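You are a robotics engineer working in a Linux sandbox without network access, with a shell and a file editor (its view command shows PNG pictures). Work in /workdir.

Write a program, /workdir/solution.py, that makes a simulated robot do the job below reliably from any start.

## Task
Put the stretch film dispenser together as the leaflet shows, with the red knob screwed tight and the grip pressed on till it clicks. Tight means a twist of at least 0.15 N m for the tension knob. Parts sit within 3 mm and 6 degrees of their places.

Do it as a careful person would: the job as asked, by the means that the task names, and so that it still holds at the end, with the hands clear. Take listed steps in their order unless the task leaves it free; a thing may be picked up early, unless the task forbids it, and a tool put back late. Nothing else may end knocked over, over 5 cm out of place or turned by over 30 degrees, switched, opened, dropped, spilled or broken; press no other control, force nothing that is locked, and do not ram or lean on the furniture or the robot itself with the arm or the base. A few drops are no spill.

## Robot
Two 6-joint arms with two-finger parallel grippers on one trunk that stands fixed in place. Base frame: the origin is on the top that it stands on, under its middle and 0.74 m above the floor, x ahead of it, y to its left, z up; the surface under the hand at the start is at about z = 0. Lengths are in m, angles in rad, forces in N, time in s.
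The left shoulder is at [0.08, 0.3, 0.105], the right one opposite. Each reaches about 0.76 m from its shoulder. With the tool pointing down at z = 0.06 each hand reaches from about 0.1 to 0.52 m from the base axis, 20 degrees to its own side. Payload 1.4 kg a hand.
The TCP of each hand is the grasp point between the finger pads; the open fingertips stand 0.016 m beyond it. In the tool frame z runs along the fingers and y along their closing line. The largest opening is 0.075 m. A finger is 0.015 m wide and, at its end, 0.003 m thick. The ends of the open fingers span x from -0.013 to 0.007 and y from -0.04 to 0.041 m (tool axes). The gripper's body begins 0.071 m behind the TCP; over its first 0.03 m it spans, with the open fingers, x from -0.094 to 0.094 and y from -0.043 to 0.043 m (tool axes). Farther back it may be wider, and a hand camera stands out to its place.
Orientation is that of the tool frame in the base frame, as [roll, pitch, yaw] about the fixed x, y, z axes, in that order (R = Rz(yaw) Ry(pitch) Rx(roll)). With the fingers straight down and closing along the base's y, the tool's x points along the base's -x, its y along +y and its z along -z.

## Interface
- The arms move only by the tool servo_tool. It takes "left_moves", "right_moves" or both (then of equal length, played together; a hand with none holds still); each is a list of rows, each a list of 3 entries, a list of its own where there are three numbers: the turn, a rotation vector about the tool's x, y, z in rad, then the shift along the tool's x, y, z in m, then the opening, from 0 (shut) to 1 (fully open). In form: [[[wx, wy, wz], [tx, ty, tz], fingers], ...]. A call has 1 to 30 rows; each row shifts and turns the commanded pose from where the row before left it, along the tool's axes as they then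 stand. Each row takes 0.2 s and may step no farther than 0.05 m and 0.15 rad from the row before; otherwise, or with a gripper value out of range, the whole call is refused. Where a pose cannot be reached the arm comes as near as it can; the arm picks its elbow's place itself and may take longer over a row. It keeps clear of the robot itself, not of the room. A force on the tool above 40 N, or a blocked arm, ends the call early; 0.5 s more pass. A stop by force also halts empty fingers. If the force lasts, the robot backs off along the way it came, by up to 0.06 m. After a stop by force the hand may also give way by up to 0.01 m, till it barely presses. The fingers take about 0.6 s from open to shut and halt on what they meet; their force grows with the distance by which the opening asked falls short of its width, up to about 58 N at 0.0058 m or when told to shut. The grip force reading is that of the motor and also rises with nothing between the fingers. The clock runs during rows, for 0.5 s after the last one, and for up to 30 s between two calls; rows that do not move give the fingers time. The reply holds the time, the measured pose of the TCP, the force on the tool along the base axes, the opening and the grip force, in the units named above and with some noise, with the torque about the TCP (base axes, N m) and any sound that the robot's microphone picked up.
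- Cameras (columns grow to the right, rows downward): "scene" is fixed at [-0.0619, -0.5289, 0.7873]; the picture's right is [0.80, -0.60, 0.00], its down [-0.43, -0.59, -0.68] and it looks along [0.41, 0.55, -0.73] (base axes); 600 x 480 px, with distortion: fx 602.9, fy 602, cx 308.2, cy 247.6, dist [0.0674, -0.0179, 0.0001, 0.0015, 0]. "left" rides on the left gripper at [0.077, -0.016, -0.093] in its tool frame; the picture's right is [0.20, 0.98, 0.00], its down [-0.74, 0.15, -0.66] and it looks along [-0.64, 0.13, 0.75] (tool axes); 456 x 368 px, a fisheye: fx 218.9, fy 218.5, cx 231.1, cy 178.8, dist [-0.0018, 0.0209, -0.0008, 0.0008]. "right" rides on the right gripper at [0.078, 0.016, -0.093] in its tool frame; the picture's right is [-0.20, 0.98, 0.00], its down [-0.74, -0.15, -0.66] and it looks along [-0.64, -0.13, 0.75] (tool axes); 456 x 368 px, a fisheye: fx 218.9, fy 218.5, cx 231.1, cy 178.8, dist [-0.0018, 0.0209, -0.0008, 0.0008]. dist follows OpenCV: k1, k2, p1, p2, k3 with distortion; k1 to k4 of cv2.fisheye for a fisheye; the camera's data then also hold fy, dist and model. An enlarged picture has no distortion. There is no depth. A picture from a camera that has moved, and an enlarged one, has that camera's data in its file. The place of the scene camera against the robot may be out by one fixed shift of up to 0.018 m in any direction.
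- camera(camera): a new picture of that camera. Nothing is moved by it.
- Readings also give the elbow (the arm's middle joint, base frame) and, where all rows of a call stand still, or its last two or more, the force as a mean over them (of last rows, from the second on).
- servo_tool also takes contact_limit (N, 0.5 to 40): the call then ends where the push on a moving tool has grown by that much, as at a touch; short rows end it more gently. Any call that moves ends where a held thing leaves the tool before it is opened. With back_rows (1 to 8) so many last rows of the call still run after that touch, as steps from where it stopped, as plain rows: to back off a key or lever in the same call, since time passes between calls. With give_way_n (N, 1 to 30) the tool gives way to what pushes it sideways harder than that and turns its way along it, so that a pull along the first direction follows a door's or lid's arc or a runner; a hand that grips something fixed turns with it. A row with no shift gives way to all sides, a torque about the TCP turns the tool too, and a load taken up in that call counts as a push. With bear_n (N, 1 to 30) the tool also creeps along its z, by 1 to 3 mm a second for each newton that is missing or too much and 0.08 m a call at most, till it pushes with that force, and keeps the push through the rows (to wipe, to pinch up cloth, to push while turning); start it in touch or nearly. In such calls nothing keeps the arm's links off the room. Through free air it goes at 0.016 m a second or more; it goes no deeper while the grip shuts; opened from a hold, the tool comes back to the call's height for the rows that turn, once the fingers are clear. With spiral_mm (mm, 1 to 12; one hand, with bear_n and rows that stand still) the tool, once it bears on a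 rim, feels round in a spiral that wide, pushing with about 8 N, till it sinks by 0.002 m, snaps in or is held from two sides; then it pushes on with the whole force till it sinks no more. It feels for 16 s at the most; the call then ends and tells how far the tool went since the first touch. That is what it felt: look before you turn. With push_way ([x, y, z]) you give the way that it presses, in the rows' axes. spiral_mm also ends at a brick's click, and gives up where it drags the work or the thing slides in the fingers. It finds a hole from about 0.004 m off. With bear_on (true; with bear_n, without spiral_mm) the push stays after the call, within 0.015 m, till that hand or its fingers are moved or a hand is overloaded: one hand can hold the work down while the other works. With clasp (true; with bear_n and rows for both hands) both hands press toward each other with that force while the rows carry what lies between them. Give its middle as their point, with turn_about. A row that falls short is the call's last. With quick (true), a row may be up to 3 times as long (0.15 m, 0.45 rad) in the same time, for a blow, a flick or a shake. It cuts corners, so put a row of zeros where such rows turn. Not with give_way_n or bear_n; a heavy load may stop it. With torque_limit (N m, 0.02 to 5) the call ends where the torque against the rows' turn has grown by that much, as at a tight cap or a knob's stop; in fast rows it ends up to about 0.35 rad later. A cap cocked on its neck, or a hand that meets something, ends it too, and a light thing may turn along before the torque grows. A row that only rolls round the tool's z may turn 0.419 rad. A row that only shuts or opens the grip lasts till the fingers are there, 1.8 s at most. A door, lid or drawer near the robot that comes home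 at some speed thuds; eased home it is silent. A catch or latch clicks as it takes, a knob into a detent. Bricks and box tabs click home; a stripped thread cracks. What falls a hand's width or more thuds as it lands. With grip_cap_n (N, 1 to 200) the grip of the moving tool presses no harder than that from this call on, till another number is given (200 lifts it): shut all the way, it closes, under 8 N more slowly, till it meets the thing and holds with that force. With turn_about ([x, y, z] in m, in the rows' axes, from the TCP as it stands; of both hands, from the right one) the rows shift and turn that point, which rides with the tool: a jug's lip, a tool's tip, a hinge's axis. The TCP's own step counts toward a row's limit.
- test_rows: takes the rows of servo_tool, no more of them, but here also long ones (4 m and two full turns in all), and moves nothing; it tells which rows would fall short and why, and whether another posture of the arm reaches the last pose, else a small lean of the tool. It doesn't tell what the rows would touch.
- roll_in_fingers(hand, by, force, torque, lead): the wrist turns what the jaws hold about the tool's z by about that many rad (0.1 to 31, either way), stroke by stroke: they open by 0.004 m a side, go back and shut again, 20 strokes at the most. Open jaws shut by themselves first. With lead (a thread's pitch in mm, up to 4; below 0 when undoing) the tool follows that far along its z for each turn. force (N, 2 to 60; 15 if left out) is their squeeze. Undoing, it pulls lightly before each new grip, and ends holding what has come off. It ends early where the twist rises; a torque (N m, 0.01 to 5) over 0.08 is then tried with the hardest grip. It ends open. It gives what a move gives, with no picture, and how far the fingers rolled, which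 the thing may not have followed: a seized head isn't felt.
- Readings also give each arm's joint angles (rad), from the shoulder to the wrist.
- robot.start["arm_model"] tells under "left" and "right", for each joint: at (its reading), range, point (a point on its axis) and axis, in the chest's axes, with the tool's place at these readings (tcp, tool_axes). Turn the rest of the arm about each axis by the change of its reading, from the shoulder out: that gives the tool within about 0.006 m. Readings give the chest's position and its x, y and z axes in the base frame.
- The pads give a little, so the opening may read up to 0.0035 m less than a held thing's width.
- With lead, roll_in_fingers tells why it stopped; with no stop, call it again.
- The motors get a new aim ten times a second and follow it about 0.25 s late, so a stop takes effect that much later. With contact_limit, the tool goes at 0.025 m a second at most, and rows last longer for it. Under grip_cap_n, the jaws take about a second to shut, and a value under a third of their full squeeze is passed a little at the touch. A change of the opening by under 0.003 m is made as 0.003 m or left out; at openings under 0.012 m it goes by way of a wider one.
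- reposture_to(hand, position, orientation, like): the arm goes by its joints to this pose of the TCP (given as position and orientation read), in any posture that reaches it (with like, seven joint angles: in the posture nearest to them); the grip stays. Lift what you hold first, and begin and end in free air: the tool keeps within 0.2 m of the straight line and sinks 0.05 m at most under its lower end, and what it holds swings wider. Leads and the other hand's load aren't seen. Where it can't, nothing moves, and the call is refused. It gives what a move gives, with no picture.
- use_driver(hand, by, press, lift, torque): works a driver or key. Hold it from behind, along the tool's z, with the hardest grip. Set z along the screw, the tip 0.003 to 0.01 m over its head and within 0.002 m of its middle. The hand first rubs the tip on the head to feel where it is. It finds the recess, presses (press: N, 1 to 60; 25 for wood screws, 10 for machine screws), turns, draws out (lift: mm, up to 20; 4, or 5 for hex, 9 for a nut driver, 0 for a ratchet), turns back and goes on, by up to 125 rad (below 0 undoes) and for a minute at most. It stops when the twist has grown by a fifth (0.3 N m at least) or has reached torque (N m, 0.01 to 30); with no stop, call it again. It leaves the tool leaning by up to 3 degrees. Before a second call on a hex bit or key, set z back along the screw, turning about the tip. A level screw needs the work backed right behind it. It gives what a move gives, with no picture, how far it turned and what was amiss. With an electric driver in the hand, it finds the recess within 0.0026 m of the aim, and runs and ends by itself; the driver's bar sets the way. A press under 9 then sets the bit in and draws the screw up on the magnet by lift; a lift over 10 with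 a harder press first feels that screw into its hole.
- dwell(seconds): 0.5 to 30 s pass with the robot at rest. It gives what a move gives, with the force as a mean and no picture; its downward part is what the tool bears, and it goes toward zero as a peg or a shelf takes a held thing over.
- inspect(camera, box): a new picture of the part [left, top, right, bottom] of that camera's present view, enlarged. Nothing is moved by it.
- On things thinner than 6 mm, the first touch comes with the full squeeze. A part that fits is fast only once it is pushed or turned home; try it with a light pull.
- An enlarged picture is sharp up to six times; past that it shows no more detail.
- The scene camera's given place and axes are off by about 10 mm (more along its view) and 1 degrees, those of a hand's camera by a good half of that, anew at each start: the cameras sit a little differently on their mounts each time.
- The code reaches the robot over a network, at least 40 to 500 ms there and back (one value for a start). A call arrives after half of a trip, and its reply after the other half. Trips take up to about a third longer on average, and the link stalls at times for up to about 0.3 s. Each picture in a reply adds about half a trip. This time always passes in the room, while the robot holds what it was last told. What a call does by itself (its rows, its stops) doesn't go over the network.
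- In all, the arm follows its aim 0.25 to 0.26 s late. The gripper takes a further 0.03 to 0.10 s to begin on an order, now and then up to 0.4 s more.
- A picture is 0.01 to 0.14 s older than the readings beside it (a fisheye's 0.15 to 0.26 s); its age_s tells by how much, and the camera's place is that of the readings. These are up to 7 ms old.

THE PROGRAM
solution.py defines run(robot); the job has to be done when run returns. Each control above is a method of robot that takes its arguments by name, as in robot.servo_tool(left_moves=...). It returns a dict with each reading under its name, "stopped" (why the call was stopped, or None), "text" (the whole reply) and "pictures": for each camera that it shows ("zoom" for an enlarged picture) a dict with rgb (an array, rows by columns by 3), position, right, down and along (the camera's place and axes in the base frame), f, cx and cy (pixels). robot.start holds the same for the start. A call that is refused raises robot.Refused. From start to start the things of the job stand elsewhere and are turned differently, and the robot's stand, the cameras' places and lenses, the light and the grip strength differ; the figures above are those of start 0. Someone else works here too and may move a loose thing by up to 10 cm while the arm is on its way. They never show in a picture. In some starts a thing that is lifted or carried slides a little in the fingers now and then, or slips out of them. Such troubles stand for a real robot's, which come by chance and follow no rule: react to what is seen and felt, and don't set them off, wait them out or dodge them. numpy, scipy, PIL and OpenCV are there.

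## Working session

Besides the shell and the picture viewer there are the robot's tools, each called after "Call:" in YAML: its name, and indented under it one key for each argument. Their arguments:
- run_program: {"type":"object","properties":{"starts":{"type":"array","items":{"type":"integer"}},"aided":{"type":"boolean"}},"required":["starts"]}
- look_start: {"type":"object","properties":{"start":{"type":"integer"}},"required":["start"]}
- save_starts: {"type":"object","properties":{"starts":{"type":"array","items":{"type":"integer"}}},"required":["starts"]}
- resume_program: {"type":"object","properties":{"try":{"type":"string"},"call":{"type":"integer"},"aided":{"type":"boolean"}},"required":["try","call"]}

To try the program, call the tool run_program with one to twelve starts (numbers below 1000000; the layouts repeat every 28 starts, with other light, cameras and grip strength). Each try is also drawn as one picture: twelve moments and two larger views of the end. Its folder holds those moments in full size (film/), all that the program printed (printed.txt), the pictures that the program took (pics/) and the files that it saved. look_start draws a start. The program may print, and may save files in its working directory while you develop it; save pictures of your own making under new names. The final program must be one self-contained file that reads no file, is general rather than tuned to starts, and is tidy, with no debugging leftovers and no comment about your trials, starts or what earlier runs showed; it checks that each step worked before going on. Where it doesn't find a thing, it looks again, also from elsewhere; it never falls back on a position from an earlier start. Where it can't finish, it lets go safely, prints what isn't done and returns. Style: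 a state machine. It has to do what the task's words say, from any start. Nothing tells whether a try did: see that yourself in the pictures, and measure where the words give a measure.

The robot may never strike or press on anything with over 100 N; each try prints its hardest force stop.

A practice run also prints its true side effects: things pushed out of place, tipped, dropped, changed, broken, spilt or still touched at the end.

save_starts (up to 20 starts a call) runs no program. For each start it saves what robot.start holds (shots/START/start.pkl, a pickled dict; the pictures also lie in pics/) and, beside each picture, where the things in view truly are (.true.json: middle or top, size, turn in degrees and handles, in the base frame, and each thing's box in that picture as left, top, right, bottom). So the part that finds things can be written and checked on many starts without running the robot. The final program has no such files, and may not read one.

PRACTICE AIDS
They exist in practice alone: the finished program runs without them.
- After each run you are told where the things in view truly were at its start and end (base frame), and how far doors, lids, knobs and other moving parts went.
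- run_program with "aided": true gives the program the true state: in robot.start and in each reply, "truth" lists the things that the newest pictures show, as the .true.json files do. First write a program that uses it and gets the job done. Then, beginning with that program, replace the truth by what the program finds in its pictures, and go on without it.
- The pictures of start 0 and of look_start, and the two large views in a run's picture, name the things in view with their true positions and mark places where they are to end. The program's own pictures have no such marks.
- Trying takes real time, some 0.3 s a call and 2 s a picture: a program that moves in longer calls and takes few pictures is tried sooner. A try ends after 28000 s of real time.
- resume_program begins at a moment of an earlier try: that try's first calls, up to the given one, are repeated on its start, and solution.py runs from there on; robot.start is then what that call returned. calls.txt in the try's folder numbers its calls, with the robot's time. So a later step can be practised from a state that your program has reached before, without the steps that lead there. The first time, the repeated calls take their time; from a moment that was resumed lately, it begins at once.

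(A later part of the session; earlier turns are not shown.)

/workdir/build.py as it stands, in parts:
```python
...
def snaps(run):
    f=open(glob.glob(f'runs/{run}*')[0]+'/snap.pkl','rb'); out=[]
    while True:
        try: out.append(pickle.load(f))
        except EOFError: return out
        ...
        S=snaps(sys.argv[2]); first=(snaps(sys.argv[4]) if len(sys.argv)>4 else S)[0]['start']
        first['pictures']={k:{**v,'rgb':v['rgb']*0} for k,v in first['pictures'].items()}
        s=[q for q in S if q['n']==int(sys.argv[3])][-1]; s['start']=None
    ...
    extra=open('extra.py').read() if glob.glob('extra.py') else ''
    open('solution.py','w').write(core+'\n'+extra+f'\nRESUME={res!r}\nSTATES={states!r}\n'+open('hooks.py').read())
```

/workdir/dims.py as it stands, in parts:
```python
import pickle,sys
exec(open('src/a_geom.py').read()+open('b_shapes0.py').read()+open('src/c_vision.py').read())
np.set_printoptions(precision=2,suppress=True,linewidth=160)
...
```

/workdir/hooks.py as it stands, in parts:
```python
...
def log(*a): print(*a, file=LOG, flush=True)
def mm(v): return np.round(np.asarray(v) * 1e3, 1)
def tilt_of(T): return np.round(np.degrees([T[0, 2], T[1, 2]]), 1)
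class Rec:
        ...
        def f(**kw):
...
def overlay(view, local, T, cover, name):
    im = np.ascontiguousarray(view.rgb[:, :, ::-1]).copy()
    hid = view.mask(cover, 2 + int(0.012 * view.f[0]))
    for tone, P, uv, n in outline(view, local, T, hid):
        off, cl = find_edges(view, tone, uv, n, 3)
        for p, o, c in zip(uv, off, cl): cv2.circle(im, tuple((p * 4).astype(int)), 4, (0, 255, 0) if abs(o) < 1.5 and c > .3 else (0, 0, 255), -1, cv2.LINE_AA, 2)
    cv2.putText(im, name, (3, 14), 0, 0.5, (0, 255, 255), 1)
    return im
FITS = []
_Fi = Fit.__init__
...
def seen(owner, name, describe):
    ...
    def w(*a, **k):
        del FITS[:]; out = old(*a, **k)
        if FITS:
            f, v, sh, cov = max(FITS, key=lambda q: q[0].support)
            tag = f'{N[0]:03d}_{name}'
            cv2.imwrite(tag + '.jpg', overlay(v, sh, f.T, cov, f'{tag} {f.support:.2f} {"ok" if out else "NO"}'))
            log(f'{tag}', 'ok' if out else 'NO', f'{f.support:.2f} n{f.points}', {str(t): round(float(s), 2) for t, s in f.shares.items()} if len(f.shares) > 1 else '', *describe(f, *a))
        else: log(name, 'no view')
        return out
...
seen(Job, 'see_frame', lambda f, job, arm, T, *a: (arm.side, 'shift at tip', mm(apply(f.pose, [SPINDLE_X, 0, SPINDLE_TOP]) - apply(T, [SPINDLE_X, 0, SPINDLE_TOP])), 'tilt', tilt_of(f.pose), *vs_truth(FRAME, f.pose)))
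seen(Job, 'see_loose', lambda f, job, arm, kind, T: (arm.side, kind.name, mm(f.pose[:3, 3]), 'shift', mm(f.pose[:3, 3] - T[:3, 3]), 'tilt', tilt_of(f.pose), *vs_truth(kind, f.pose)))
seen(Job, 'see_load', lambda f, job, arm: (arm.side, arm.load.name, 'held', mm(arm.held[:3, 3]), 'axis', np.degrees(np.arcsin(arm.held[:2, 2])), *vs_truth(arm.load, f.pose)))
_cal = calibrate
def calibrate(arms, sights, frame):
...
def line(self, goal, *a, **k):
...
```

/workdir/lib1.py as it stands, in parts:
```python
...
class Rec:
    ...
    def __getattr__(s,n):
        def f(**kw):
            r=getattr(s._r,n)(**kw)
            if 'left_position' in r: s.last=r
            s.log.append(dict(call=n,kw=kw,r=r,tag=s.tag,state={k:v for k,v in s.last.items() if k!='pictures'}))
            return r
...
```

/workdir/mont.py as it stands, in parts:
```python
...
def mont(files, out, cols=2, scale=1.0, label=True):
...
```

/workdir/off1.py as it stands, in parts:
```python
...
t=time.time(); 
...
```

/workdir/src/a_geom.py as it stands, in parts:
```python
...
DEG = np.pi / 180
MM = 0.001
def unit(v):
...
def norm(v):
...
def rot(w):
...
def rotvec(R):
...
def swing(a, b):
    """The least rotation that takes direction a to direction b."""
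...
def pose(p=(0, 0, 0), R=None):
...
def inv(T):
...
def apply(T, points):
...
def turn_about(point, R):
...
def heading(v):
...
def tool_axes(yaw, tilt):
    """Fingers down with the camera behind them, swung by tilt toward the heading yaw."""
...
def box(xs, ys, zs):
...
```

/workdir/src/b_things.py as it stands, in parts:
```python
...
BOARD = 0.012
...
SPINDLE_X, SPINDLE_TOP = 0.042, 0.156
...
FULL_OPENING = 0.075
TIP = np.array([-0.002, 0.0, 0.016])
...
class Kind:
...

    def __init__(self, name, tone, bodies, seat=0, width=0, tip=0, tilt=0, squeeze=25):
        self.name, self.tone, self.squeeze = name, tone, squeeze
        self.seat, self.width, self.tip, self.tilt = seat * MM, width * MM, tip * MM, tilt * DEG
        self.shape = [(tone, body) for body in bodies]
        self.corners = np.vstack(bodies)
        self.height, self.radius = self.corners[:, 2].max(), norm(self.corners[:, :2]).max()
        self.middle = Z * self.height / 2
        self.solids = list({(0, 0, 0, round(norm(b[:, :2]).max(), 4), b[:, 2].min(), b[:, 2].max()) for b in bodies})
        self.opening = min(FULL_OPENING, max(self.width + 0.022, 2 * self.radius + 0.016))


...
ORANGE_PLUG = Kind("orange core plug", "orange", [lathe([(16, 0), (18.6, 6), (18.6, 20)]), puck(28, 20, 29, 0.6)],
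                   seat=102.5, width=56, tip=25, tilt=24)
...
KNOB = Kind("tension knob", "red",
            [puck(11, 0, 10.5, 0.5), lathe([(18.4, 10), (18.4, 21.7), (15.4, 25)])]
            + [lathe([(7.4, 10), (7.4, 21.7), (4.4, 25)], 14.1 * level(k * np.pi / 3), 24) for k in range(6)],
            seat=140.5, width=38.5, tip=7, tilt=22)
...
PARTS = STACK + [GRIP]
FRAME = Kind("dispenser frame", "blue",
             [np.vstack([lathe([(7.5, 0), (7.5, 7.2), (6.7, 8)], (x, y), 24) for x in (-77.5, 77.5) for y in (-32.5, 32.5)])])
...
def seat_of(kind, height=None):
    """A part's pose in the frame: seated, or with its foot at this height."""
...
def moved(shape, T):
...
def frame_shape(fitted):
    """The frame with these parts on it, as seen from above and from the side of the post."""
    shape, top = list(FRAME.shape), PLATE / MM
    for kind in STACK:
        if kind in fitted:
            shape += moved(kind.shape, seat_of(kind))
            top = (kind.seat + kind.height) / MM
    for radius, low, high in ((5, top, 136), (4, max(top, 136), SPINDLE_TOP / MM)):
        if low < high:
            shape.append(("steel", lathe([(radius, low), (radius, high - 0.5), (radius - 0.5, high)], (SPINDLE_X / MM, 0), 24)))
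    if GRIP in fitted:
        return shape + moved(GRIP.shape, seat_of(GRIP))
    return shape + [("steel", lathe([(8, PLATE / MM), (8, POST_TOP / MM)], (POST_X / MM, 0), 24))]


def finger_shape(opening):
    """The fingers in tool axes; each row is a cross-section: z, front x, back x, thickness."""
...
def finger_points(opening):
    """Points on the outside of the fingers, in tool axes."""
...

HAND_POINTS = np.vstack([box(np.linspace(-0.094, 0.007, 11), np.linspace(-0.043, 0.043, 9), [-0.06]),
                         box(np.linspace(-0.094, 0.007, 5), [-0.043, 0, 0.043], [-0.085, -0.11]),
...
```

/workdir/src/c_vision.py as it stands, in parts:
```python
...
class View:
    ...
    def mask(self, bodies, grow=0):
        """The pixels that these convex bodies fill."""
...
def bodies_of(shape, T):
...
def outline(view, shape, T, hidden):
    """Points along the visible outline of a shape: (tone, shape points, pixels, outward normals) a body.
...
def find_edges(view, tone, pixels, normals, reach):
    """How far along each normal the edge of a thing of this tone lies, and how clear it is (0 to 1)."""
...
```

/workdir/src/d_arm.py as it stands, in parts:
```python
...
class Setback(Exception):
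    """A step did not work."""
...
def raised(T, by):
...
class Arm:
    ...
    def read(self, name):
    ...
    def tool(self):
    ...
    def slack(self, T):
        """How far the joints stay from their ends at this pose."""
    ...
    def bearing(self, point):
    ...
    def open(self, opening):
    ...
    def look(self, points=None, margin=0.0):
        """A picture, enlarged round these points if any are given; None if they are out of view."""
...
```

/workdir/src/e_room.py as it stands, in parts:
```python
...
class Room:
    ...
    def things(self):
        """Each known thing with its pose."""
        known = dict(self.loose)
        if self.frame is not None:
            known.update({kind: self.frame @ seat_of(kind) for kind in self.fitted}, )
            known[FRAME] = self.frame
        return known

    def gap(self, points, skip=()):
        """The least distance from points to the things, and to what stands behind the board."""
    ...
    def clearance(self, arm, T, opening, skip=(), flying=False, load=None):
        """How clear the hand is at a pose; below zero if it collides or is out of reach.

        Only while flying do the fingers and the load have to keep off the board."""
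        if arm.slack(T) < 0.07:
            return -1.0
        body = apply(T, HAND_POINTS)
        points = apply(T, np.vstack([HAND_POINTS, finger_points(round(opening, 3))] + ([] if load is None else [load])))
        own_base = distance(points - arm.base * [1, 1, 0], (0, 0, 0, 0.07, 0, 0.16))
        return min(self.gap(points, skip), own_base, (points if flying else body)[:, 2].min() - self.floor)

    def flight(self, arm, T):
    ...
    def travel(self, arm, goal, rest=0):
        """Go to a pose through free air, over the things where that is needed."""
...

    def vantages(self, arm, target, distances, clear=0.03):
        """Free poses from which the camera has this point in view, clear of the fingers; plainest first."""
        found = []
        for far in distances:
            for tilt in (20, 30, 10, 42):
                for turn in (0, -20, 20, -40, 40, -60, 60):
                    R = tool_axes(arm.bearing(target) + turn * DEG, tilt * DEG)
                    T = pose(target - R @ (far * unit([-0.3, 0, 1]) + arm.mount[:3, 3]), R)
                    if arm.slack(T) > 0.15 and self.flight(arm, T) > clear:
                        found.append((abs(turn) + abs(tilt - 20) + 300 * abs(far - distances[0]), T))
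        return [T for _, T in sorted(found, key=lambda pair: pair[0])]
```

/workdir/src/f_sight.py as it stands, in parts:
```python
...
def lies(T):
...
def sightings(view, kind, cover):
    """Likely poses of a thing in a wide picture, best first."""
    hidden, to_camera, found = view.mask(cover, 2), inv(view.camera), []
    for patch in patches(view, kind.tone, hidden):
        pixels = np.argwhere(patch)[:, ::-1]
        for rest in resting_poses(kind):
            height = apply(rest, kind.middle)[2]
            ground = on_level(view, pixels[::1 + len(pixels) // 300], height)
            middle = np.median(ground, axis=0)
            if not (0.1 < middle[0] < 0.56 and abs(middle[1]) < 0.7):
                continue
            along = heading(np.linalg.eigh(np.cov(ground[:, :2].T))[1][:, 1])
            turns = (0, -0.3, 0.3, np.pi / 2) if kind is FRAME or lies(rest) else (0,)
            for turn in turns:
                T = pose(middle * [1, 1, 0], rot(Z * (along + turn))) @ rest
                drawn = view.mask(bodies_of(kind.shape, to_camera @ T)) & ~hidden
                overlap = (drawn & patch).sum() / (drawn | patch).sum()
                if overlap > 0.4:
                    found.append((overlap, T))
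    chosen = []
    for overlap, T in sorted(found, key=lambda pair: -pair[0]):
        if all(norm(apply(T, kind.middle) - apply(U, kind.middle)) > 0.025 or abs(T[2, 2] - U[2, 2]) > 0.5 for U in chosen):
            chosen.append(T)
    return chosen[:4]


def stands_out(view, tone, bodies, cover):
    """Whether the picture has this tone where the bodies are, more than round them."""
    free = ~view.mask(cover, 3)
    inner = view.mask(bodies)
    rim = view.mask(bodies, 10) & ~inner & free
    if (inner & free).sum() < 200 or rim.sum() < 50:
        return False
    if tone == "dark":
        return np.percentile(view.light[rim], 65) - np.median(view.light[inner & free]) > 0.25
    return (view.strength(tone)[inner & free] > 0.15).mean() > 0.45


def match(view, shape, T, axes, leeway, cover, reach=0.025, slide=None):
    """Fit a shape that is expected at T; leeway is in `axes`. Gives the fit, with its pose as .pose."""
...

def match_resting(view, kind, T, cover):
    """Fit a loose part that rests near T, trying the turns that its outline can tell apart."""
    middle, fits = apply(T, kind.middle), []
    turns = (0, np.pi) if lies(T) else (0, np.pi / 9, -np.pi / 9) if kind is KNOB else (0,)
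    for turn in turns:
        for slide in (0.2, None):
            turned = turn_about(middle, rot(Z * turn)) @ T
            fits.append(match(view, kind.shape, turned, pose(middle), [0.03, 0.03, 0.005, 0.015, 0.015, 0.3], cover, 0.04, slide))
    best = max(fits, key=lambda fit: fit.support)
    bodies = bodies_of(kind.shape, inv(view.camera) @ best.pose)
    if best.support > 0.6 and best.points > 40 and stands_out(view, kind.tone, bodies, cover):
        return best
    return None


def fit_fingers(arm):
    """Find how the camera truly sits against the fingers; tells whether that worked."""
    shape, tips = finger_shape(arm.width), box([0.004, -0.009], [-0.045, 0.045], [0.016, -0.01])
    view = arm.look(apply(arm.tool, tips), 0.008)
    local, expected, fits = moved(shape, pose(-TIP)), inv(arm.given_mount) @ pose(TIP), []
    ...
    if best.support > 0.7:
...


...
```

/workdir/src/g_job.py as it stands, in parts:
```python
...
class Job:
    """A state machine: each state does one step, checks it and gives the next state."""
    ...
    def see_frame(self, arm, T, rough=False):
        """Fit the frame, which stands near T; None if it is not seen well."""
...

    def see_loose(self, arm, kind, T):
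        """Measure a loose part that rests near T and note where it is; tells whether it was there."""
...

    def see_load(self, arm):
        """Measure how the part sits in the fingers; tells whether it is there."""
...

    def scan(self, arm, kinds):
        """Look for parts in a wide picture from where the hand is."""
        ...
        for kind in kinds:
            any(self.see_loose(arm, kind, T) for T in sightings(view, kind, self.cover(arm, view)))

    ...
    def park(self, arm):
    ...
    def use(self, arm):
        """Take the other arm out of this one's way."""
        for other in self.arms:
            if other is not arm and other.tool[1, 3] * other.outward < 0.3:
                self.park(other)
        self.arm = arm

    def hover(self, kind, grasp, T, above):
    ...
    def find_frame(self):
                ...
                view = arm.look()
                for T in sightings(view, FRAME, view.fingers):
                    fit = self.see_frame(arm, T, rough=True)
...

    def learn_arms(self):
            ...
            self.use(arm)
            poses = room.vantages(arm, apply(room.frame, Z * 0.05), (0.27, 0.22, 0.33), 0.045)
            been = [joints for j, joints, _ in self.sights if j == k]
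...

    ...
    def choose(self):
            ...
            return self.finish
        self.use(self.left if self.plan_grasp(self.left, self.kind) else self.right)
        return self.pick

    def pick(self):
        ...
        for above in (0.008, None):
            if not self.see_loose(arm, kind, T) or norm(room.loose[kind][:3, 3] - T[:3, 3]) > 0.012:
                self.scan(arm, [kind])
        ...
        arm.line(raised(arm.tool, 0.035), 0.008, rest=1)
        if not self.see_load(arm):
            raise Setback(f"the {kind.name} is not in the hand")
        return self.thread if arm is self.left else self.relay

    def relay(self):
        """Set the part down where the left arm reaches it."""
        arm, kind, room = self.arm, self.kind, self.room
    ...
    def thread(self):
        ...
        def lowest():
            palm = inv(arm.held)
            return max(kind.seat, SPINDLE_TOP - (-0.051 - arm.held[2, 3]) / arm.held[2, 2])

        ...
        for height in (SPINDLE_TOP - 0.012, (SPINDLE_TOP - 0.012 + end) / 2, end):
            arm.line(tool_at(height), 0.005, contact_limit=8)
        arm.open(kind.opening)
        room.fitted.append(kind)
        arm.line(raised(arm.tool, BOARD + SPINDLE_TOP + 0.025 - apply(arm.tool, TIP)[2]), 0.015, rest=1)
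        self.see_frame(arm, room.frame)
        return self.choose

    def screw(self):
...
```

```bash
cd /workdir && grep -v "^      miss" runs/008_start4/log.txt | cut -c1-230 | grep -v "^ #" | head -70; sed -n '/== pick/,$p' runs/008_start4/log.txt | grep "^ #\|miss" | cut -c1-200 | head -60
```

```text
== rise   call 0 cpu 0
006_fit_fingers ok 0.80 n171  left [-0.9  1.1  0.5] [-0.1  0.2 -0.4]
008_fit_fingers ok 0.81 n172  right [1.8 3.2 6.3] [-0.3 -0.1  0.3]
== find_frame   call 8 cpu 2
011_see_frame NO 0.38 n138 {'blue': 0.67, 'steel': 0.1} left shift at tip [-15.1   4.4  -9.6] tilt [-0.4  3.5] err [40.6 -3.4 -9.1] ttilt 0
014_see_frame ok 0.82 n307 {'blue': 0.71, 'steel': 0.93} left shift at tip [88.6 -4.3  0. ] tilt [0.3 0.3] err [ 2.5 -2.9  0.2] ttilt 0
calib [329.3 113.5  12. ] -1.0 [0.] [ 0.   0.   0.1 -0.1  0.3 -0.2] [0. 0. 0. 0. 0. 0.]
== learn_arms  left call 14 cpu 2
016_see_frame ok 0.89 n302 {'blue': 0.85, 'steel': 0.91} left shift at tip [-1.6  0.4  0.9] tilt [-0.3 -0.1] err [ 3.  -1.3  0.7] ttilt 0
calib [328.7 113.7  12. ] -0.4 [0.7 0.7] [ 0.   0.1  0.1 -0.2  0.4  0.2] [0. 0. 0. 0. 0. 0.]
019_see_frame ok 0.86 n276 {'blue': 0.83, 'steel': 0.88} left shift at tip [ 3.8  1.1 -0.1] tilt [ 0.6 -0. ] err [ 6.6 -0.1  0.4] ttilt 0
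calib [331.7 113.3  12. ] -0.3 [0.8 1.  1.4] [ 0.   0.5 -0.1 -0.4  0.5  0.3] [0. 0. 0. 0. 0. 0.]
021_see_frame ok 0.86 n263 {'blue': 0.73, 'steel': 0.95} left shift at tip [ 2.  -0.3 -3. ] tilt [ 0.2 -0.1] err [ 8.5 -2.2 -2.9] ttilt 0
calib [333.1 112.2  12. ] -0.2 [1.  1.3 1.5 1.6] [ 0.   0.8 -0.5 -0.3  0.4  0.2] [0. 0. 0. 0. 0. 0.]
023_see_frame ok 0.87 n282 {'blue': 0.82, 'steel': 0.91} left shift at tip [-0.1  0.9  0.5] tilt [-0.   0.3] err [ 8.  -2.1  0.5] ttilt 0
calib [333.1 112.6  12. ] -0.2 [0.9 1.2 1.5 1.7 0.7] [ 0.   0.8 -0.5 -0.3  0.5  0.3] [0. 0. 0. 0. 0. 0.]
025_see_frame ok 0.91 n307 {'blue': 0.93, 'steel': 0.88} left shift at tip [ 0.6 -1.2 -0.1] tilt [-0.1 -0.2] err [ 8.9 -3.3 -0.2] ttilt 0
calib [333.  112.4  12. ] -0.2 [0.9 1.3 1.6 1.7 0.8 0.8] [ 0.   0.7 -0.5 -0.3  0.4  0.3] [0. 0. 0. 0. 0. 0.]
028_see_frame ok 0.86 n288 {'blue': 0.91, 'steel': 0.81} right shift at tip [-3.9 -0.3 -4.8] tilt [1.5 0.9] err [ 2.1 -4.8 -3.7] ttilt 0
calib [335.4 115.8  12. ] 0.5 [0.9 1.3 1.6 1.7 0.8 0.8 0.2] [-0.7  0.7 -0.5 -0.3  0.4  0.3] [ 0.   0.1 -0.  -1.5  0.6 -0.1]
030_see_frame ok 0.90 n275 {'blue': 0.84, 'steel': 0.95} right shift at tip [ 6.6 -0.2  1.2] tilt [0.9 0.8] err [15.7 -0.1  1.8] ttilt 0
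calib [337.4 119.8  12. ] 1.0 [0.9 1.3 1.6 1.8 0.8 0.9 1.4 2.5] [-1.5  0.7 -0.4 -0.3  0.4 -0. ] [ 0.4  0.2  0.5 -2.6  1.  -0.3]
032_see_frame ok 0.82 n288 {'blue': 0.87, 'steel': 0.79} right shift at tip [-4.  -1.4 -1.2] tilt [-0.5  0.4] err [ 9.   2.8 -1.6] ttilt 0
calib [336.9 119.4  12. ] 0.7 [0.9 1.4 1.6 1.9 0.8 0.9 1.3 3.1 1.2] [-1.4  0.6 -0.4 -0.3  0.4 -0.2] [ 0.2  0.5 -0.1 -2.2  0.7 -0.2]
034_see_frame ok 0.85 n264 {'blue': 0.82, 'steel': 0.87} right shift at tip [-2.1  0.9  0.5] tilt [-0.1  0.1] err [9.9 5.  0.4] ttilt 0
calib [337.  119.7  12. ] 0.7 [0.9 1.4 1.6 1.9 0.8 0.9 1.4 3.1 1.  1.1] [-1.5  0.6 -0.4 -0.3  0.4 -0.3] [ 0.2  0.6 -0.2 -2.2  0.7 -0.2]
036_see_frame ok 0.88 n264 {'blue': 0.87, 'steel': 0.88} right shift at tip [0.3 0.1 0.7] tilt [ 0. -0.] err [12.3  5.   0.7] ttilt 0
calib [336.9 119.6  12. ] 0.6 [0.9 1.4 1.6 1.9 0.8 0.9 1.4 3.1 1.  1.2 0.6] [-1.4  0.6 -0.4 -0.3  0.4 -0.3] [ 0.2  0.5 -0.  -2.3  0.6 -0.2]
038_see_frame ok 0.87 n260 {'blue': 0.89, 'steel': 0.86} right shift at tip [ 1.5 -0.1  0.1] tilt [-0.1 -0.1] err [13.5  4.7  0.1] ttilt 0
calib [336.9 119.6  12. ] 0.7 [0.9 1.4 1.6 1.9 0.8 0.9 1.3 3.2 1.1 1.4 0.5 1.1] [-1.4  0.6 -0.4 -0.3  0.4 -0.2] [ 0.2  0.5 -0.  -2.3  0.6 -0.2]
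== survey  right call 38 cpu 9
042_see_loose NO 0.37 n79  left stretch film roll [503.7 323.5  65.9] shift [-8.5 -5.8 26.8] tilt [-57.2   2.9] err [10.8 10.1  3. ] ttilt 0
043_see_loose ok 0.93 n180  left stretch film roll [451.5 326.3  10. ] shift [12.2  1.  -2. ] tilt [ 0.3 -0.1] err [ 8.7 10.2 -2. ] ttilt 0
044_see_loose NO 0.34 n41  left tension knob [549.3   2.9  31.2] shift [ -8.7 -22.4  -1.3] tilt [21.  53.3] err [133.9 345.6   6.2] ttilt 0
045_see_loose NO 0.35 n24  left orange core plug [389.4  55.9  39.2] shift [-18.4 -20.5   0.2] tilt [41.6 39.4] err [-49.1 247.9  12.2] ttilt 0
046_see_loose NO 0.30 n26  left orange core plug [400.4  62.4  40.9] shift [-5.2  7.  -0.1] tilt [-0.  0.] err [-48.6 244.4  -0.6] ttilt 0
047_see_loose NO 0.24 n22  left orange core plug [408.   49.8  12.4] shift [ 2.3 -5.6  0.4] tilt [-0.  0.] err [-41.  231.8  -0.1] ttilt 0
048_see_loose ok 1.00 n70  left brake disc [413.9  45.9  11.4] shift [ 0.8  0.5 -0.6] tilt [-0. -0.] err [ 8.9 10.9 -1.1] ttilt 0
049_see_loose NO 0.11 n22  left rubber grip [181.6 486.9  29.3] shift [12.5 -0.7 -0. ] tilt [ 0.8 57.3] err [-129.7  832.9    0.3] ttilt 91
050_see_loose NO 0.14 n21  left rubber grip [441.3 -30.   29.1] shift [ 0.2  6.2 -0.2] tilt [-51.1  25.9] err [ 80.2 285.8   0.1] ttilt 91
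051_see_loose NO 0.18 n29  left rubber grip [272.  285.3  30.6] shift [-27.8 -27.7   1.3] tilt [31.  48.2] err [-10.3 622.6   1.6] ttilt 91
052_see_loose ok 0.96 n194  left black core plug [331.3 359.1  18.1] shift [  4.2   0.6 -20.9] tilt [0.3 0.1] err [  6.4   9.2 -21.4] ttilt 0
055_see_loose ok 0.99 n116  left tension knob [ 434.8 -324.1   15.2] shift [-9.6 13.9  3.2] tilt [-0.   0.2] err [14.8  7.   2.7] ttilt 0
056_see_loose ok 0.90 n114  left thrust collar [351.9  17.4  13.1] shift [-2.1  0.1  1.1] tilt [-0.5  0.4] err [12.9  3.5  0.6] ttilt 0
057_see_loose ok 0.97 n120  left orange core plug [ 463.6 -177.4   13.7] shift [-10.1  12.    1.7] tilt [-0.2  0.1] err [14.6  4.6  1.2] ttilt 0
058_see_loose NO 0.00 n0  left rubber grip [350.9 430.6  29.3] shift [0. 0. 0.] tilt [-45.  -35.4] err [ -4.4 687.6   0.3] ttilt 91
059_see_loose ok 0.64 n112  left rubber grip [ 276.7 -308.1   28.1] shift [-99.1 -50.2  -1.2] tilt [54.5 17.8] err [17.  -0.1 -1.2] ttilt 91
== choose  left call 59 cpu 15
== pick brake disc left call 59 cpu 15
061_see_loose ok 1.00 n90  left brake disc [417.2  44.3  12.6] shift [ 3.3 -1.6  1.3] tilt [-0.2  0.2] err [12.2  9.3  0.1] ttilt 0
063_see_loose ok 0.86 n129  left brake disc [416.9  43.1  11.2] shift [-0.3 -1.1 -1.5] tilt [-0.5  0.6] err [11.9  8.2 -1.3] ttilt 0
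069_see_load ok 1.00 n130  left brake disc held [ 0.6  0.  20.2] axis [-45.7   0.2] err [10.2  6.1 -0.4] ttilt 5
== thread brake disc left call 69 cpu 16
072_see_load ok 0.89 n116  left brake disc held [ 0.5  0.1 20.3] axis [-45.7   0.2] err [11.8  7.2  0.4] ttilt 0
073_see_frame ok 0.91 n268 {'blue': 0.91, 'steel': 0.91} left shift at tip [ 2.3  1.8 -0.6] tilt [-0.1 -0.2] err [14.3  6.6 -0.6] ttilt 0
086_see_frame ok 0.87 n230 {'blue': 0.87, 'steel': 0.93, 'brown': 0.56} left shift at tip [-0.2 -0.   0. ] tilt [-0.  -0.3] err [14.1  6.6 -0.6] ttilt 0
== choose brake disc left call 86 cpu 17
== pick black core plug right call 87 cpu 17
Traceback (most recent call last):
  File "solution.py", line 1191, in run
    job.run()
    ~~~~~~~^^
  File "solution.py", line 811, in run
    state = state()
  File "solution.py", line 1166, in w
    log(f'== {name}', getattr(self.kind, 'name', ''), getattr(self.arm, 'side', ''), f'call {N[0]} cpu {time.process_time():.0f}'); snapshot(self, name); return old(self)
                                                                                                                                                                 ~~~^^^^^^
  File "solution.py", line 1003, in pick
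    raise Setback(f"the {kind.name} cannot be gripped")
<run_path>.Setback: the black core plug cannot be gripped
 #60 108.8s l travel<pick n20  [401.6  49.4  84.8] F [-0.7, 0.1, 1.2] Tz 0.0 w 0.066 0.0  
 #62 110.9s l line<line n5  [411.6  44.9  49.1] F [0.7, -1.5, 1.7] Tz -0.1 w 0.066 0.1  
      miss [ 6.3 -3.1  7.3] [-0.8 -1.8  0.1]
 #64 112.7s l line<line n3  [411.4  42.9  40.6] F [-2.5, 0.9, 1.7] Tz 0.04 w 0.066 0.1  ['the left wrist leant on something, up to 7 N']
      miss [ 5.9 -4.2  9.4] [-0.9 -2.  -0.1]
 #65 113.7s l line<line n2  [406.5  47.7  27.8] F [1.6, -0.1, 3.7] Tz 0.0 w 0.066 0.1  ['the left wrist leant on something, up to 9 N']
      miss [ 0.8  0.6 -0.5] [-0.8 -0.  -0.5]
 #66 114.8s l line<line n2  [406.2  47.1  27.7] F [0.2, 0.3, 4.1] Tz 0.01 w 0.066 0.0  
      miss [ 0.5 -0.1 -0.6] [-0.6 -0.  -0.2]
 #67 117.3s l shut<pick n3 {'grip_cap_n': 25} [406.1  46.9  27.7] F [1.4, 0.5, 2.8] Tz -0.05 w 0.0417 21.8  
 #68 119.2s l line<line n6  [398.7  54.4  39. ] F [3.2, -0.1, -2.8] Tz -0.16 w 0.0417 21.8  ['the left wrist leant on something, up to 6 N']
      miss [ -7.5   7.3 -23.7] [3.1 3.7 0.8] foot [ 70.7 -69.4   9.7]
 #70 125.0s l travel<thread n22  [354.6 117.9 218.4] F [3.3, 0.0, 1.7] Tz -0.08 w 0.0417 22.3  
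 #71 126.5s l line<line n4  [357.5 118.8 198.2] F [-1.8, 1.2, -3.2] Tz -0.01 w 0.0417 22.5  
      miss [-1.5 -1.3 -0.6] [ 0.1  0.  -0.1] foot [ 40.5  -1.2 171.4]
 #74 128.3s l line<line n2  [361.9 123.3 195.3] F [-1.6, -0.9, -0.8] Tz 0.08 w 0.0417 22.4  
      miss [0.6 1.7 3. ] [-0.2 -0.1  0.2] foot [ 42.7   1.7 169.1]
 #75 129.4s l line<line n2  [361.2 121.8 187.3] F [0.6, 0.0, -0.6] Tz -0.01 w 0.0417 22.4  
      miss [-0.   0.2 -1. ] [-0.1  0.1  0. ] foot [ 41.9   0.1 161. ]
 #76 130.2s l line<line n1  [361.6 121.7 185.9] F [1.2, -0.9, 0.8] Tz -0.03 w 0.0417 22.8  
      miss [0.3 0.1 0.6] [-0.2 -0.  -0. ] foot [ 42.4   0.  159.7]
 #77 131.3s l line<line n2  [361.2 121.4 183.5] F [-0.6, -0.1, -0.1] Tz 0.01 w 0.0417 22.4  
      miss [-0.1 -0.3 -0.7] [ 0.3 -0.1 -0. ] foot [ 42.   -0.2 157.3]
 #78 132.4s l line<line n2  [361.5 121.8 183.5] F [0.7, -0.4, -0.7] Tz 0.0 w 0.0417 22.2  
      miss [ 0.2  0.2 -0.7] [ 0.3 -0.1  0.1] foot [ 42.3   0.2 157.2]
 #79 133.4s l line<line n2  [361.5 121.6 183.6] F [0.7, -0.4, 0.1] Tz -0.04 w 0.0417 22.2  
      miss [ 0.2 -0.  -0.6] [ 0.1 -0.1  0.1] foot [ 42.3   0.  157.3]
 #80 134.5s l line<line n2  [360.6 121.6 183.4] F [-1.4, 0.1, -1.2] Tz 0.06 w 0.0417 22.4  
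      miss [-0.7 -0.1 -0.9] [-0.2  0.4  0.1] foot [ 41.3  -0.1 157.1]
 #81 135.8s l line<line n3 {'contact_limit': 8} [361.7 121.1 182.4] F [-2.5, 2.1, 4.1] Tz 0.01 w 0.0417 22.8  
      miss [ 0.4 -0.6 12.2] [-1. -1. -0.] foot [ 42.7  -0.8 156.5]
 #82 137.8s l line<line n12 {'contact_limit': 8} [362.1 119.5 177.8] F [-0.2, -0.4, -0.2] Tz -0.02 w 0.0417 22.5 stopped in row 6 (left hand): the force on the tool changed by as much as was asked; th
      miss [ 0.8 -2.3 52.7] [-2.1 -3.1 -0.1] foot [ 43.5  -2.7 152.6]
 #83 139.4s l line<line n20 {'contact_limit': 8} [360.7 121.  172.6] F [-0.8, 0.2, -0.8] Tz -0.02 w 0.0417 22.0 stopped in row 5 (left hand): the force on the tool changed by as much as was asked; the
      miss [-0.7 -1.  92.6] [-1.9 -2.6 -0.2] foot [ 42.   -1.2 147.3]
 #84 140.7s l open<thread n2  [362. 120. 174.] F [-0.3, 0.9, 0.1] Tz 0.0 w 0.0657 0.0  ['heard: thud']
 #85 141.9s l line<line n3  [363.1 119.7 202.5] F [-0.8, -0.4, -1.9] Tz 0.01 w 0.0657 0.1  
      miss [ 1.2 -0.3  0.2] [-0.2 -0.3  0.1]
 #87 146.8s l travel<park n19  [278.3 391.6 260.8] F [-0.5, -0.8, -0.4] Tz 0.02 w 0.0657 0.1  
```

```bash
cd /workdir && cat > ov.py <<'EOF'
import sys,glob
from mont import mont
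run=glob.glob(f'runs/{sys.argv[1]}*')[0]
fs=[f for n in sys.argv[4:] for f in sorted(glob.glob(f'{run}/{int(n):03d}_*.jpg'))]
import cv2
mont([cv2.imread(f) for f in fs],'v/a.png',int(sys.argv[2]),float(sys.argv[3]))
EOF
python3 ov.py 008 3 0.9 52 59 63 69 72 73
```

```text
(no output)
```

View /workdir/v/a.png

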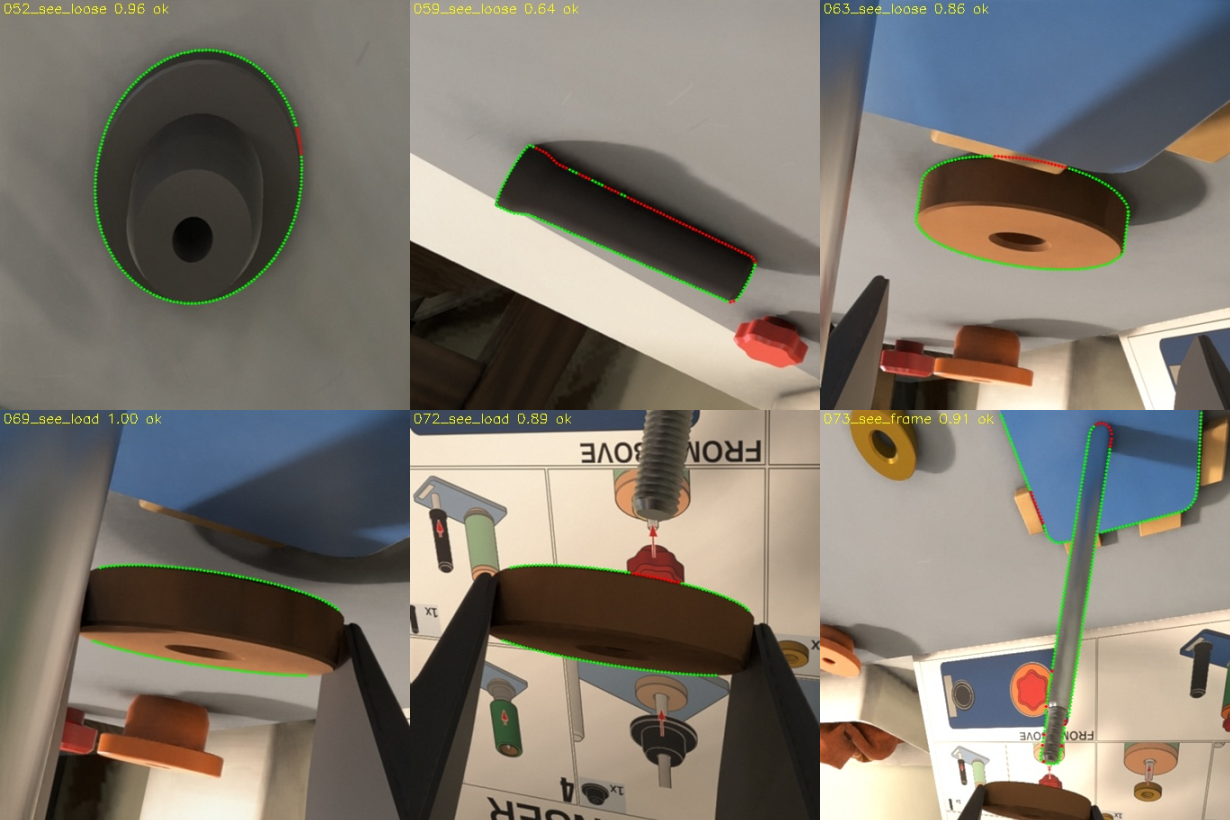

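```bash
cd /workdir && cat > dev.py <<'EOF'
import pickle,glob,time
from build import core,snaps
exec(core)
np.set_printoptions(precision=1,suppress=True,linewidth=170)
from mont import mont
def load(run,n=None,first=None):
    S=snaps(run); D=pickle.load(open(glob.glob(f'runs/{run}*')[0]+'/dump.pkl','rb'))
    class R: start=(snaps(first) if first else S)[0]['start']
    job=Job(R); s=[q for q in S if n is None or q['n']<=n][-1]; K={q.name:q for q in PARTS}; K[None]=None
    for a,d in zip(job.arms,s['arms']): vars(a).update(d); a.load=K[d['load']]
    vars(job.room).update(s['room']); job.room.loose={K[q]:v for q,v in s['room']['loose'].items()}; job.room.fitted=[K[q] for q in s['room']['fitted']]
    vars(job).update(s['job']); job.kind=K[s['kind']]; job.arm=s['arm'] and getattr(job,s['arm'])
    for d in D:
        if (n is None or d['n']<=n) and 'left_position' in d['r']: job.left.readings.update(d['r'])
    return job,{d['n']:d for d in D}
def view_of(job,D,n):
    d=D[n]; arm=getattr(job,d['kw']['camera'])
    class Rb:
        camera=inspect=staticmethod(lambda **k:{'pictures':{arm.side:list(d['r']['pictures'].values())[0]}})
    old=arm.robot; arm.robot=Rb; v=arm.look(); arm.robot=old; return arm,v
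def overlay(view,shape,T,cover=(),name=''):
    im=np.ascontiguousarray(view.rgb[:,:,::-1]).copy(); hid=view.mask(cover,2+int(0.006*view.f[0]))
    for tone,P,uv,n in outline(view,shape,inv(view.camera)@T,hid):
        off,cl=find_edges(view,tone,uv,n,3)
        for p,o,c in zip(uv,off,cl): cv2.circle(im,tuple((p*4).astype(int)),3,(0,255,0) if abs(o)<1.5 and c>.3 else (0,0,255),-1,cv2.LINE_AA,2)
    cv2.putText(im,name,(3,14),0,0.5,(0,255,255),1); return im
EOF
python3 - <<'EOF'
from dev import *
for n in(62,64,65,68):
    job,D=load('008',n); T=job.left.tool
    print(n,heading(np.cross(T[:3,1],Z))/DEG,apply(inv(T)@job.room.frame,[[SPINDLE_X,0,z] for z in(.04,.06,.08,.1,.12,.14,.156)])*1e3)
EOF
```

```text
62 -79.58597202890127 [[  46.   -29.4  -56.9]
 [  31.5  -28.7  -70.7]
 [  17.   -28.1  -84.5]
 [   2.6  -27.5  -98.3]
 [ -11.9  -26.9 -112.1]
 [ -26.3  -26.3 -125.9]
 [ -37.9  -25.8 -136.9]]
64 -82.35998096402164 [[  39.2  -32.   -63.7]
 [  24.6  -31.2  -77.4]
 [  10.1  -30.4  -91.1]
 [  -4.5  -29.6 -104.7]
 [ -19.1  -28.9 -118.4]
 [ -33.6  -28.1 -132.1]
 [ -45.3  -27.4 -143. ]]
65 -82.75338878815762 [[  27.2  -28.5  -67.6]
 [  12.7  -28.4  -81.3]
 [  -1.8  -28.3  -95.1]
 [ -16.3  -28.2 -108.9]
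 [ -30.8  -28.1 -122.6]
 [ -45.3  -28.  -136.4]
 [ -56.9  -27.9 -147.4]]
68 -81.707963526189 [[  34.9  -21.2  -51.7]
 [  21.3  -22.3  -66.4]
 [   7.8  -23.3  -81.1]
 [  -5.8  -24.3  -95.7]
 [ -19.3  -25.3 -110.4]
 [ -32.9  -26.4 -125.1]
 [ -43.7  -27.2 -136.8]]
```

```bash
cd /workdir && python3 - <<'EOF'
import re
def sub(f,a,b,n=1):
    s=open(f).read(); assert a in s,(f,a); open(f,'w').write(s.replace(a,b,n))
def between(f,a,b,new):
    s=open(f).read(); i=s.index(a); j=s.index(b,i) if b else len(s); open(f,'w').write(s[:i]+new+s[j:])
open('ed.py','w').write('''def sub(f,a,b,n=1):
    f='src/'+f if not f.startswith(('src','hooks','extra')) else f
    s=open(f).read(); assert a in s,(f,a); open(f,'w').write(s.replace(a,b,n))
def between(f,a,b,new):
    f='src/'+f if not f.startswith(('src','hooks','extra')) else f
    s=open(f).read(); i=s.index(a); j=s.index(b,i+1) if b else len(s); open(f,'w').write(s[:i]+new+s[j:])
''')
between('src/b_things.py','HAND_POINTS =',None,'''# The palm, the camera's bar and the wrist, as lowest and highest corners in tool axes.
HAND_BLOCKS = np.array([[(-94, -43, -110), (7, 43, -60)], [(0, -32, -120), (98, 32, -90)], [(-84, -40, -205), (-4, 40, -110)]]) * MM
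HAND_POINTS = np.vstack([box(*np.linspace(low, high, 5).T[:2], (low[2], high[2])) for low, high in HAND_BLOCKS])
ROD_POINTS = np.array([(x, 0, z, radius) for x, _, _, radius, _, top in FRAME.solids[1:] for z in np.linspace(0.02, top - radius, 20)])


''')
sub('src/b_things.py','''            shape += moved(kind.shape, seat_of(kind))
''','''            shape += [(tone, b) for tone, b in moved(kind.shape, seat_of(kind)) if b[:, 2].max() > (top + 1) * MM]
''')
sub('src/b_things.py','squeeze=25):','squeeze=40):')
sub('src/e_room.py','''        return min(self.gap(points, skip), own_base, (points if flying else body)[:, 2].min() - self.floor)
''','''        gaps = [self.gap(points, skip), own_base, (points if flying else body)[:, 2].min() - self.floor]
        if self.frame is not None:
            rods = apply(inv(T) @ self.frame, ROD_POINTS[:, :3])
            gaps += [(norm(rods - np.clip(rods, *block)) - ROD_POINTS[:, 3]).min() for block in HAND_BLOCKS]
        return min(gaps)
''')
sub('src/e_room.py','for kind in self.fitted}, )','for kind in self.fitted})')
between('src/e_room.py','    def vantages',None,'''    def vantages(self, arm, target, distances, tilts, ahead, clear):
        """Free poses from which the camera sees a point, `ahead` degrees off the tool's z toward the fingertips."""
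        found = []
        for far in distances:
            for tilt in tilts:
                for turn in range(-60, 61, 15):
                    R = tool_axes(arm.bearing(target) + turn * DEG, tilt * DEG)
                    T = pose(target - R @ (far * rot(-Y * ahead * DEG) @ Z + arm.mount[:3, 3]), R)
                    if arm.slack(T) > 0.15 and self.flight(arm, T) > clear:
                        found.append(T)
        return found


''')
sub('src/g_job.py','(0.27, 0.22, 0.33), 0.045)','(0.22, 0.27, 0.33), (10, 20, 30, 42), 17, 0.045)')
between('src/f_sight.py','    chosen = []','def stands_out','''    places = []
    for overlap, T in sorted(found, key=lambda pair: -pair[0]):
        place = next((p for p in places if norm((apply(T, kind.middle) - apply(p[0], kind.middle))[:2]) < 0.03), None)
        if place is None:
            places.append([T])
        elif all(abs(T[2, 2] - U[2, 2]) > 0.5 for U in place):
            place.append(T)
    return places[:4]


''')
sub('src/f_sight.py','"""Likely poses of a thing in a wide picture, best first."""','"""Likely places of a thing in a wide picture, best first; each is a list of poses that it may have there."""')
between('src/f_sight.py','def match_resting','def fit_fingers','''def match_resting(view, kind, poses, cover):
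    """Fit a loose part that rests near one of these poses; None if it is not there."""
    best = (0.6, None)
    for T in poses:
        middle = apply(T, kind.middle)
        for turn in (0, np.pi) if lies(T) else (0, np.pi / 9, -np.pi / 9) if kind is KNOB else (0,):
            for slide in (0.2, None):
                fit = match(view, kind.shape, turn_about(middle, rot(Z * turn)) @ T, pose(middle),
                            [0.03, 0.03, 0.005, 0.015, 0.015, 0.3], cover, 0.04, slide)
                afloat = apply(fit.pose, kind.corners)[:, 2].min() - BOARD
                merit = fit.support - (afloat / 0.03) ** 2 + 0.03 * T[2, 2]
                if merit > best[0] and fit.points > 40 and stands_out(view, kind.tone, bodies_of(kind.shape, inv(view.camera) @ fit.pose), cover):
                    best = (merit, fit)
    return best[1]


''')
between('src/g_job.py','    def see_loose','    def see_load','''    def see_loose(self, arm, kind, poses):
        """Measure a loose part that rests near one of these poses and note where it is; tells whether it was there."""
        view = arm.look(apply(poses[0], kind.corners), 0.015)
        fit = view and match_resting(view, kind, poses, self.cover(arm, view, kind, poses[0]))
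        if fit:
            self.room.loose[kind] = fit.pose
        return bool(fit)

''')
sub('src/g_job.py','any(self.see_loose(arm, kind, T) for T in sightings','any(self.see_loose(arm, kind, poses) for poses in sightings')
sub('src/g_job.py','for T in sightings(view, FRAME','for T, in sightings(view, FRAME')
sub('src/g_job.py','self.see_loose(arm, kind, T) or','self.see_loose(arm, kind, [T]) or')
sub('src/g_job.py','    def scan(self','''    def see_from_side(self, arm, T):
        """The pose in the frame of the part that an arm holds near T, as the other arm's camera sees it."""
        kind, watcher = arm.load, self.other(arm)
        frame = self.see_frame(watcher, self.room.frame)
        view = frame and watcher.look(apply(frame.pose @ T, kind.corners), 0.012)
        if not view:
            return None
        expected = frame.pose @ T
        cover = view.fingers + bodies_of(finger_shape(arm.width), inv(view.camera) @ expected @ inv(arm.held))
        fit = max((match(view, kind.shape, expected, expected, [0.003] * 3 + [0.05, 0.05, 0.02], cover, reach)
                   for reach in (0.015, 0.04)), key=lambda fit: fit.support)
        return inv(frame.pose) @ fit.pose if fit.support > 0.6 and fit.points > 30 else None

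    def see_fitted(self, arm, kind):
        """How far above its seat a part is; None if it is not seen on the frame."""
        frame = self.see_frame(arm, self.room.frame)
        seat = frame and frame.pose @ seat_of(kind)
        view = frame and arm.look(apply(seat, kind.corners), 0.02)
        if not view:
            return None
        cover = self.cover(arm, view, kind, seat)
        shape = [("steel", body) for _, body in (kind.shape[-1:] if kind is ORANGE_PLUG else kind.shape)]
        fit = max((match(view, shape, raised(seat, up), raised(seat, up), [0.0007, 0.0007, 0.003, 0.01, 0.01, 0.01], cover, 0.012)
                   for up in np.arange(0, 0.021, 0.003)), key=lambda fit: fit.support)
        return (inv(seat) @ fit.pose)[2, 3] + 1e-9 if fit.support > 0.55 else None

    def scan(self''')
sub('src/g_job.py','''        for other in self.arms:
            if other is not arm and other.tool[1, 3] * other.outward < 0.3:
                self.park(other)
        self.arm = arm
''','''        other = self.other(arm)
        if other.tool[1, 3] * other.outward < 0.3:
            self.park(other)
        self.arm = arm

    def other(self, arm):
        return self.left if arm is self.right else self.right

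    def watch(self, arm, target):
        """Bring the other arm's camera to where it sees a point from the side of this arm's own camera."""
        watcher = self.other(arm)
        hand = apply(arm.tool, np.vstack([HAND_POINTS, finger_points(FULL_OPENING)]))
        own = unit(target - (arm.tool @ arm.mount)[:3, 3])
        watcher.opening, best = FULL_OPENING, (0, None)
        for T in self.room.vantages(watcher, target, (0.26, 0.31), (32, 42), 28, 0.025):
            sight = target - (T @ watcher.mount)[:3, 3]
            apart = norm(apply(T, np.vstack([HAND_POINTS, TIP]))[:, None] - hand).min()
            merit = min(abs(np.cross(own, unit(sight))[2]), 0.75) - norm(sight) + min(watcher.slack(T), 0.4) / 4
            if apart > 0.06 and merit > best[0]:
                best = (merit, T)
        if best[1] is not None:
            self.room.travel(watcher, best[1], rest=1)
        return best[1] is not None

    def sight_in(self, arm, watched):
        """Measure the held part against the frame; each camera is trusted across its line of sight."""
        if not self.see_load(arm):
            raise Setback(f"the {arm.load.name} is not in the hand")
        fit = self.see_frame(arm, self.room.frame)
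        if fit:
            self.room.frame = fit.pose
        to_frame = inv(self.room.frame)
        own = to_frame @ arm.tool @ arm.held
        side = self.see_from_side(arm, own) if watched else None
        if side is not None:
            lines = [unit(own[:3, 3] - (to_frame @ a.tool @ a.mount)[:3, 3]) for a in (arm, self.other(arm))]
            along = [np.outer(line, line) for line in lines]
            shift = [np.eye(3) - 0.97 * A for A in along]
            turn = [A + 0.1 * np.eye(3) for A in along]
            move = np.linalg.solve(sum(shift), shift[1] @ (side[:3, 3] - own[:3, 3]))
            lean = np.linalg.solve(sum(turn), turn[1] @ rotvec(swing(own[:3, 2], side[:3, 2])))
            arm.held = inv(to_frame @ arm.tool) @ pose(own[:3, 3] + move, rot(lean) @ own[:3, :3])
''')
sub('src/g_job.py','''        if not self.see_load(arm):
            raise Setback(f"the {kind.name} is not in the hand")
        fit = self.see_frame(arm, room.frame)
        if fit:
            room.frame = fit.pose
        for height''','''        self.sight_in(arm, self.watch(arm, apply(room.frame, [SPINDLE_X, 0, SPINDLE_TOP + 0.015])))
        for height''')
sub('src/g_job.py','''        room.fitted.append(kind)
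        arm.line(raised(arm.tool, BOARD + SPINDLE_TOP + 0.025 - apply(arm.tool, TIP)[2]), 0.015, rest=1)
        self.see_frame(arm, room.frame)
''','''        arm.line(raised(arm.tool, BOARD + SPINDLE_TOP + 0.025 - apply(arm.tool, TIP)[2]), 0.015, rest=1)
        self.see_fitted(self.other(arm), kind)
        room.fitted.append(kind)
''')
sub('src/g_job.py','0.005, contact_limit=8)','0.005, contact_limit=10)')
sub('src/g_job.py',"            palm = inv(arm.held)\n","")
sub('src/g_job.py',"        self.use(self.left if self.plan","        self.use(self.left if self.plan")
sub('src/c_vision.py','int(0.012 * view.f[0])','int(0.006 * view.f[0])')
sub('hooks.py','int(0.012 * view.f[0])','int(0.006 * view.f[0])')
sub('hooks.py',"mm(f.pose[:3, 3] - T[:3, 3]), 'tilt'","mm(f.pose[:3, 3] - T[0][:3, 3]), 'up', round(f.pose[2,2],1), 'tilt'")
sub('hooks.py',"del FITS[:]; out = old(*a, **k)","del FITS[:]; out = old(*a, **k); good = out is not None and out is not False; LAST[0] = out")
sub('hooks.py','"ok" if out else','"ok" if good else'); sub('hooks.py',"'ok' if out else","'ok' if good else")
sub('hooks.py',"*describe(f, *a))\n","*describe(f, *a)); del FITS[:]\n")
sub('hooks.py',"FITS = []","FITS = []; LAST = [None]")
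sub('hooks.py',"_cal = calibrate","""seen(Job, 'see_from_side', lambda f, job, arm, T: ('own', mm(T[:3, 3]), tilt_of(T), *(('side', mm(LAST[0][:3, 3]), tilt_of(LAST[0])) if LAST[0] is not None else ())))
seen(Job, 'see_fitted', lambda f, job, arm, kind: (kind.name, LAST[0] and mm(LAST[0]), TRUTH.get(kind.name, {}).get('centre'), TRUTH.get(kind.name, {}).get('tilt')))
_si = Job.sight_in
def si(self, arm, *a):
    out = _si(self, arm, *a); T = inv(self.room.frame) @ arm.tool @ arm.held; t, f = TRUTH.get(arm.load.name), TRUTH.get(FRAME.name)
    log('   fused', mm(T[:3, 3]), tilt_of(T), 'middle', mm(apply(T, arm.load.middle)), *(('truly', mm(np.array(t['centre']) - f['centre'] + Z * 0.078), t['tilt']) if t else ())); return out
Job.sight_in = si
_cal = calibrate""")
EOF
python3 build.py; python3 off1.py 2>&1 | tail -3
cat > lg.sh <<'EOF'
#!/bin/bash
# lg.sh RUN [from-pattern] [mode: s short / f full]
d=$(ls -d runs/$1* | head -1)
sed -n "/${2:-== rise}/,\$p" $d/log.txt | if [ "$3" = f ]; then cut -c1-250; else grep -v "^      miss\|^calib" | grep -v "^ #" | cut -c1-200; grep "^ #" $d/log.txt | grep "leant\|heard\|stopped\|reach" | cut -c1-330; fi
EOF
chmod +x lg.sh
```

```text
    for y in(.12,.38): print(len(room.vantages(arm,np.array([.35,y*arm.outward,BOARD]),(.34,.3,.38))))
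                                 ~~~~~~~~~~~~~^^^^^^^^^^^^^^^^^^^^^^^^^^^^^^^^^^^^^^^^^^^^^^^^^^^^^^
TypeError: Room.vantages() missing 3 required positional arguments: 'tilts', 'ahead', and 'clear'
```

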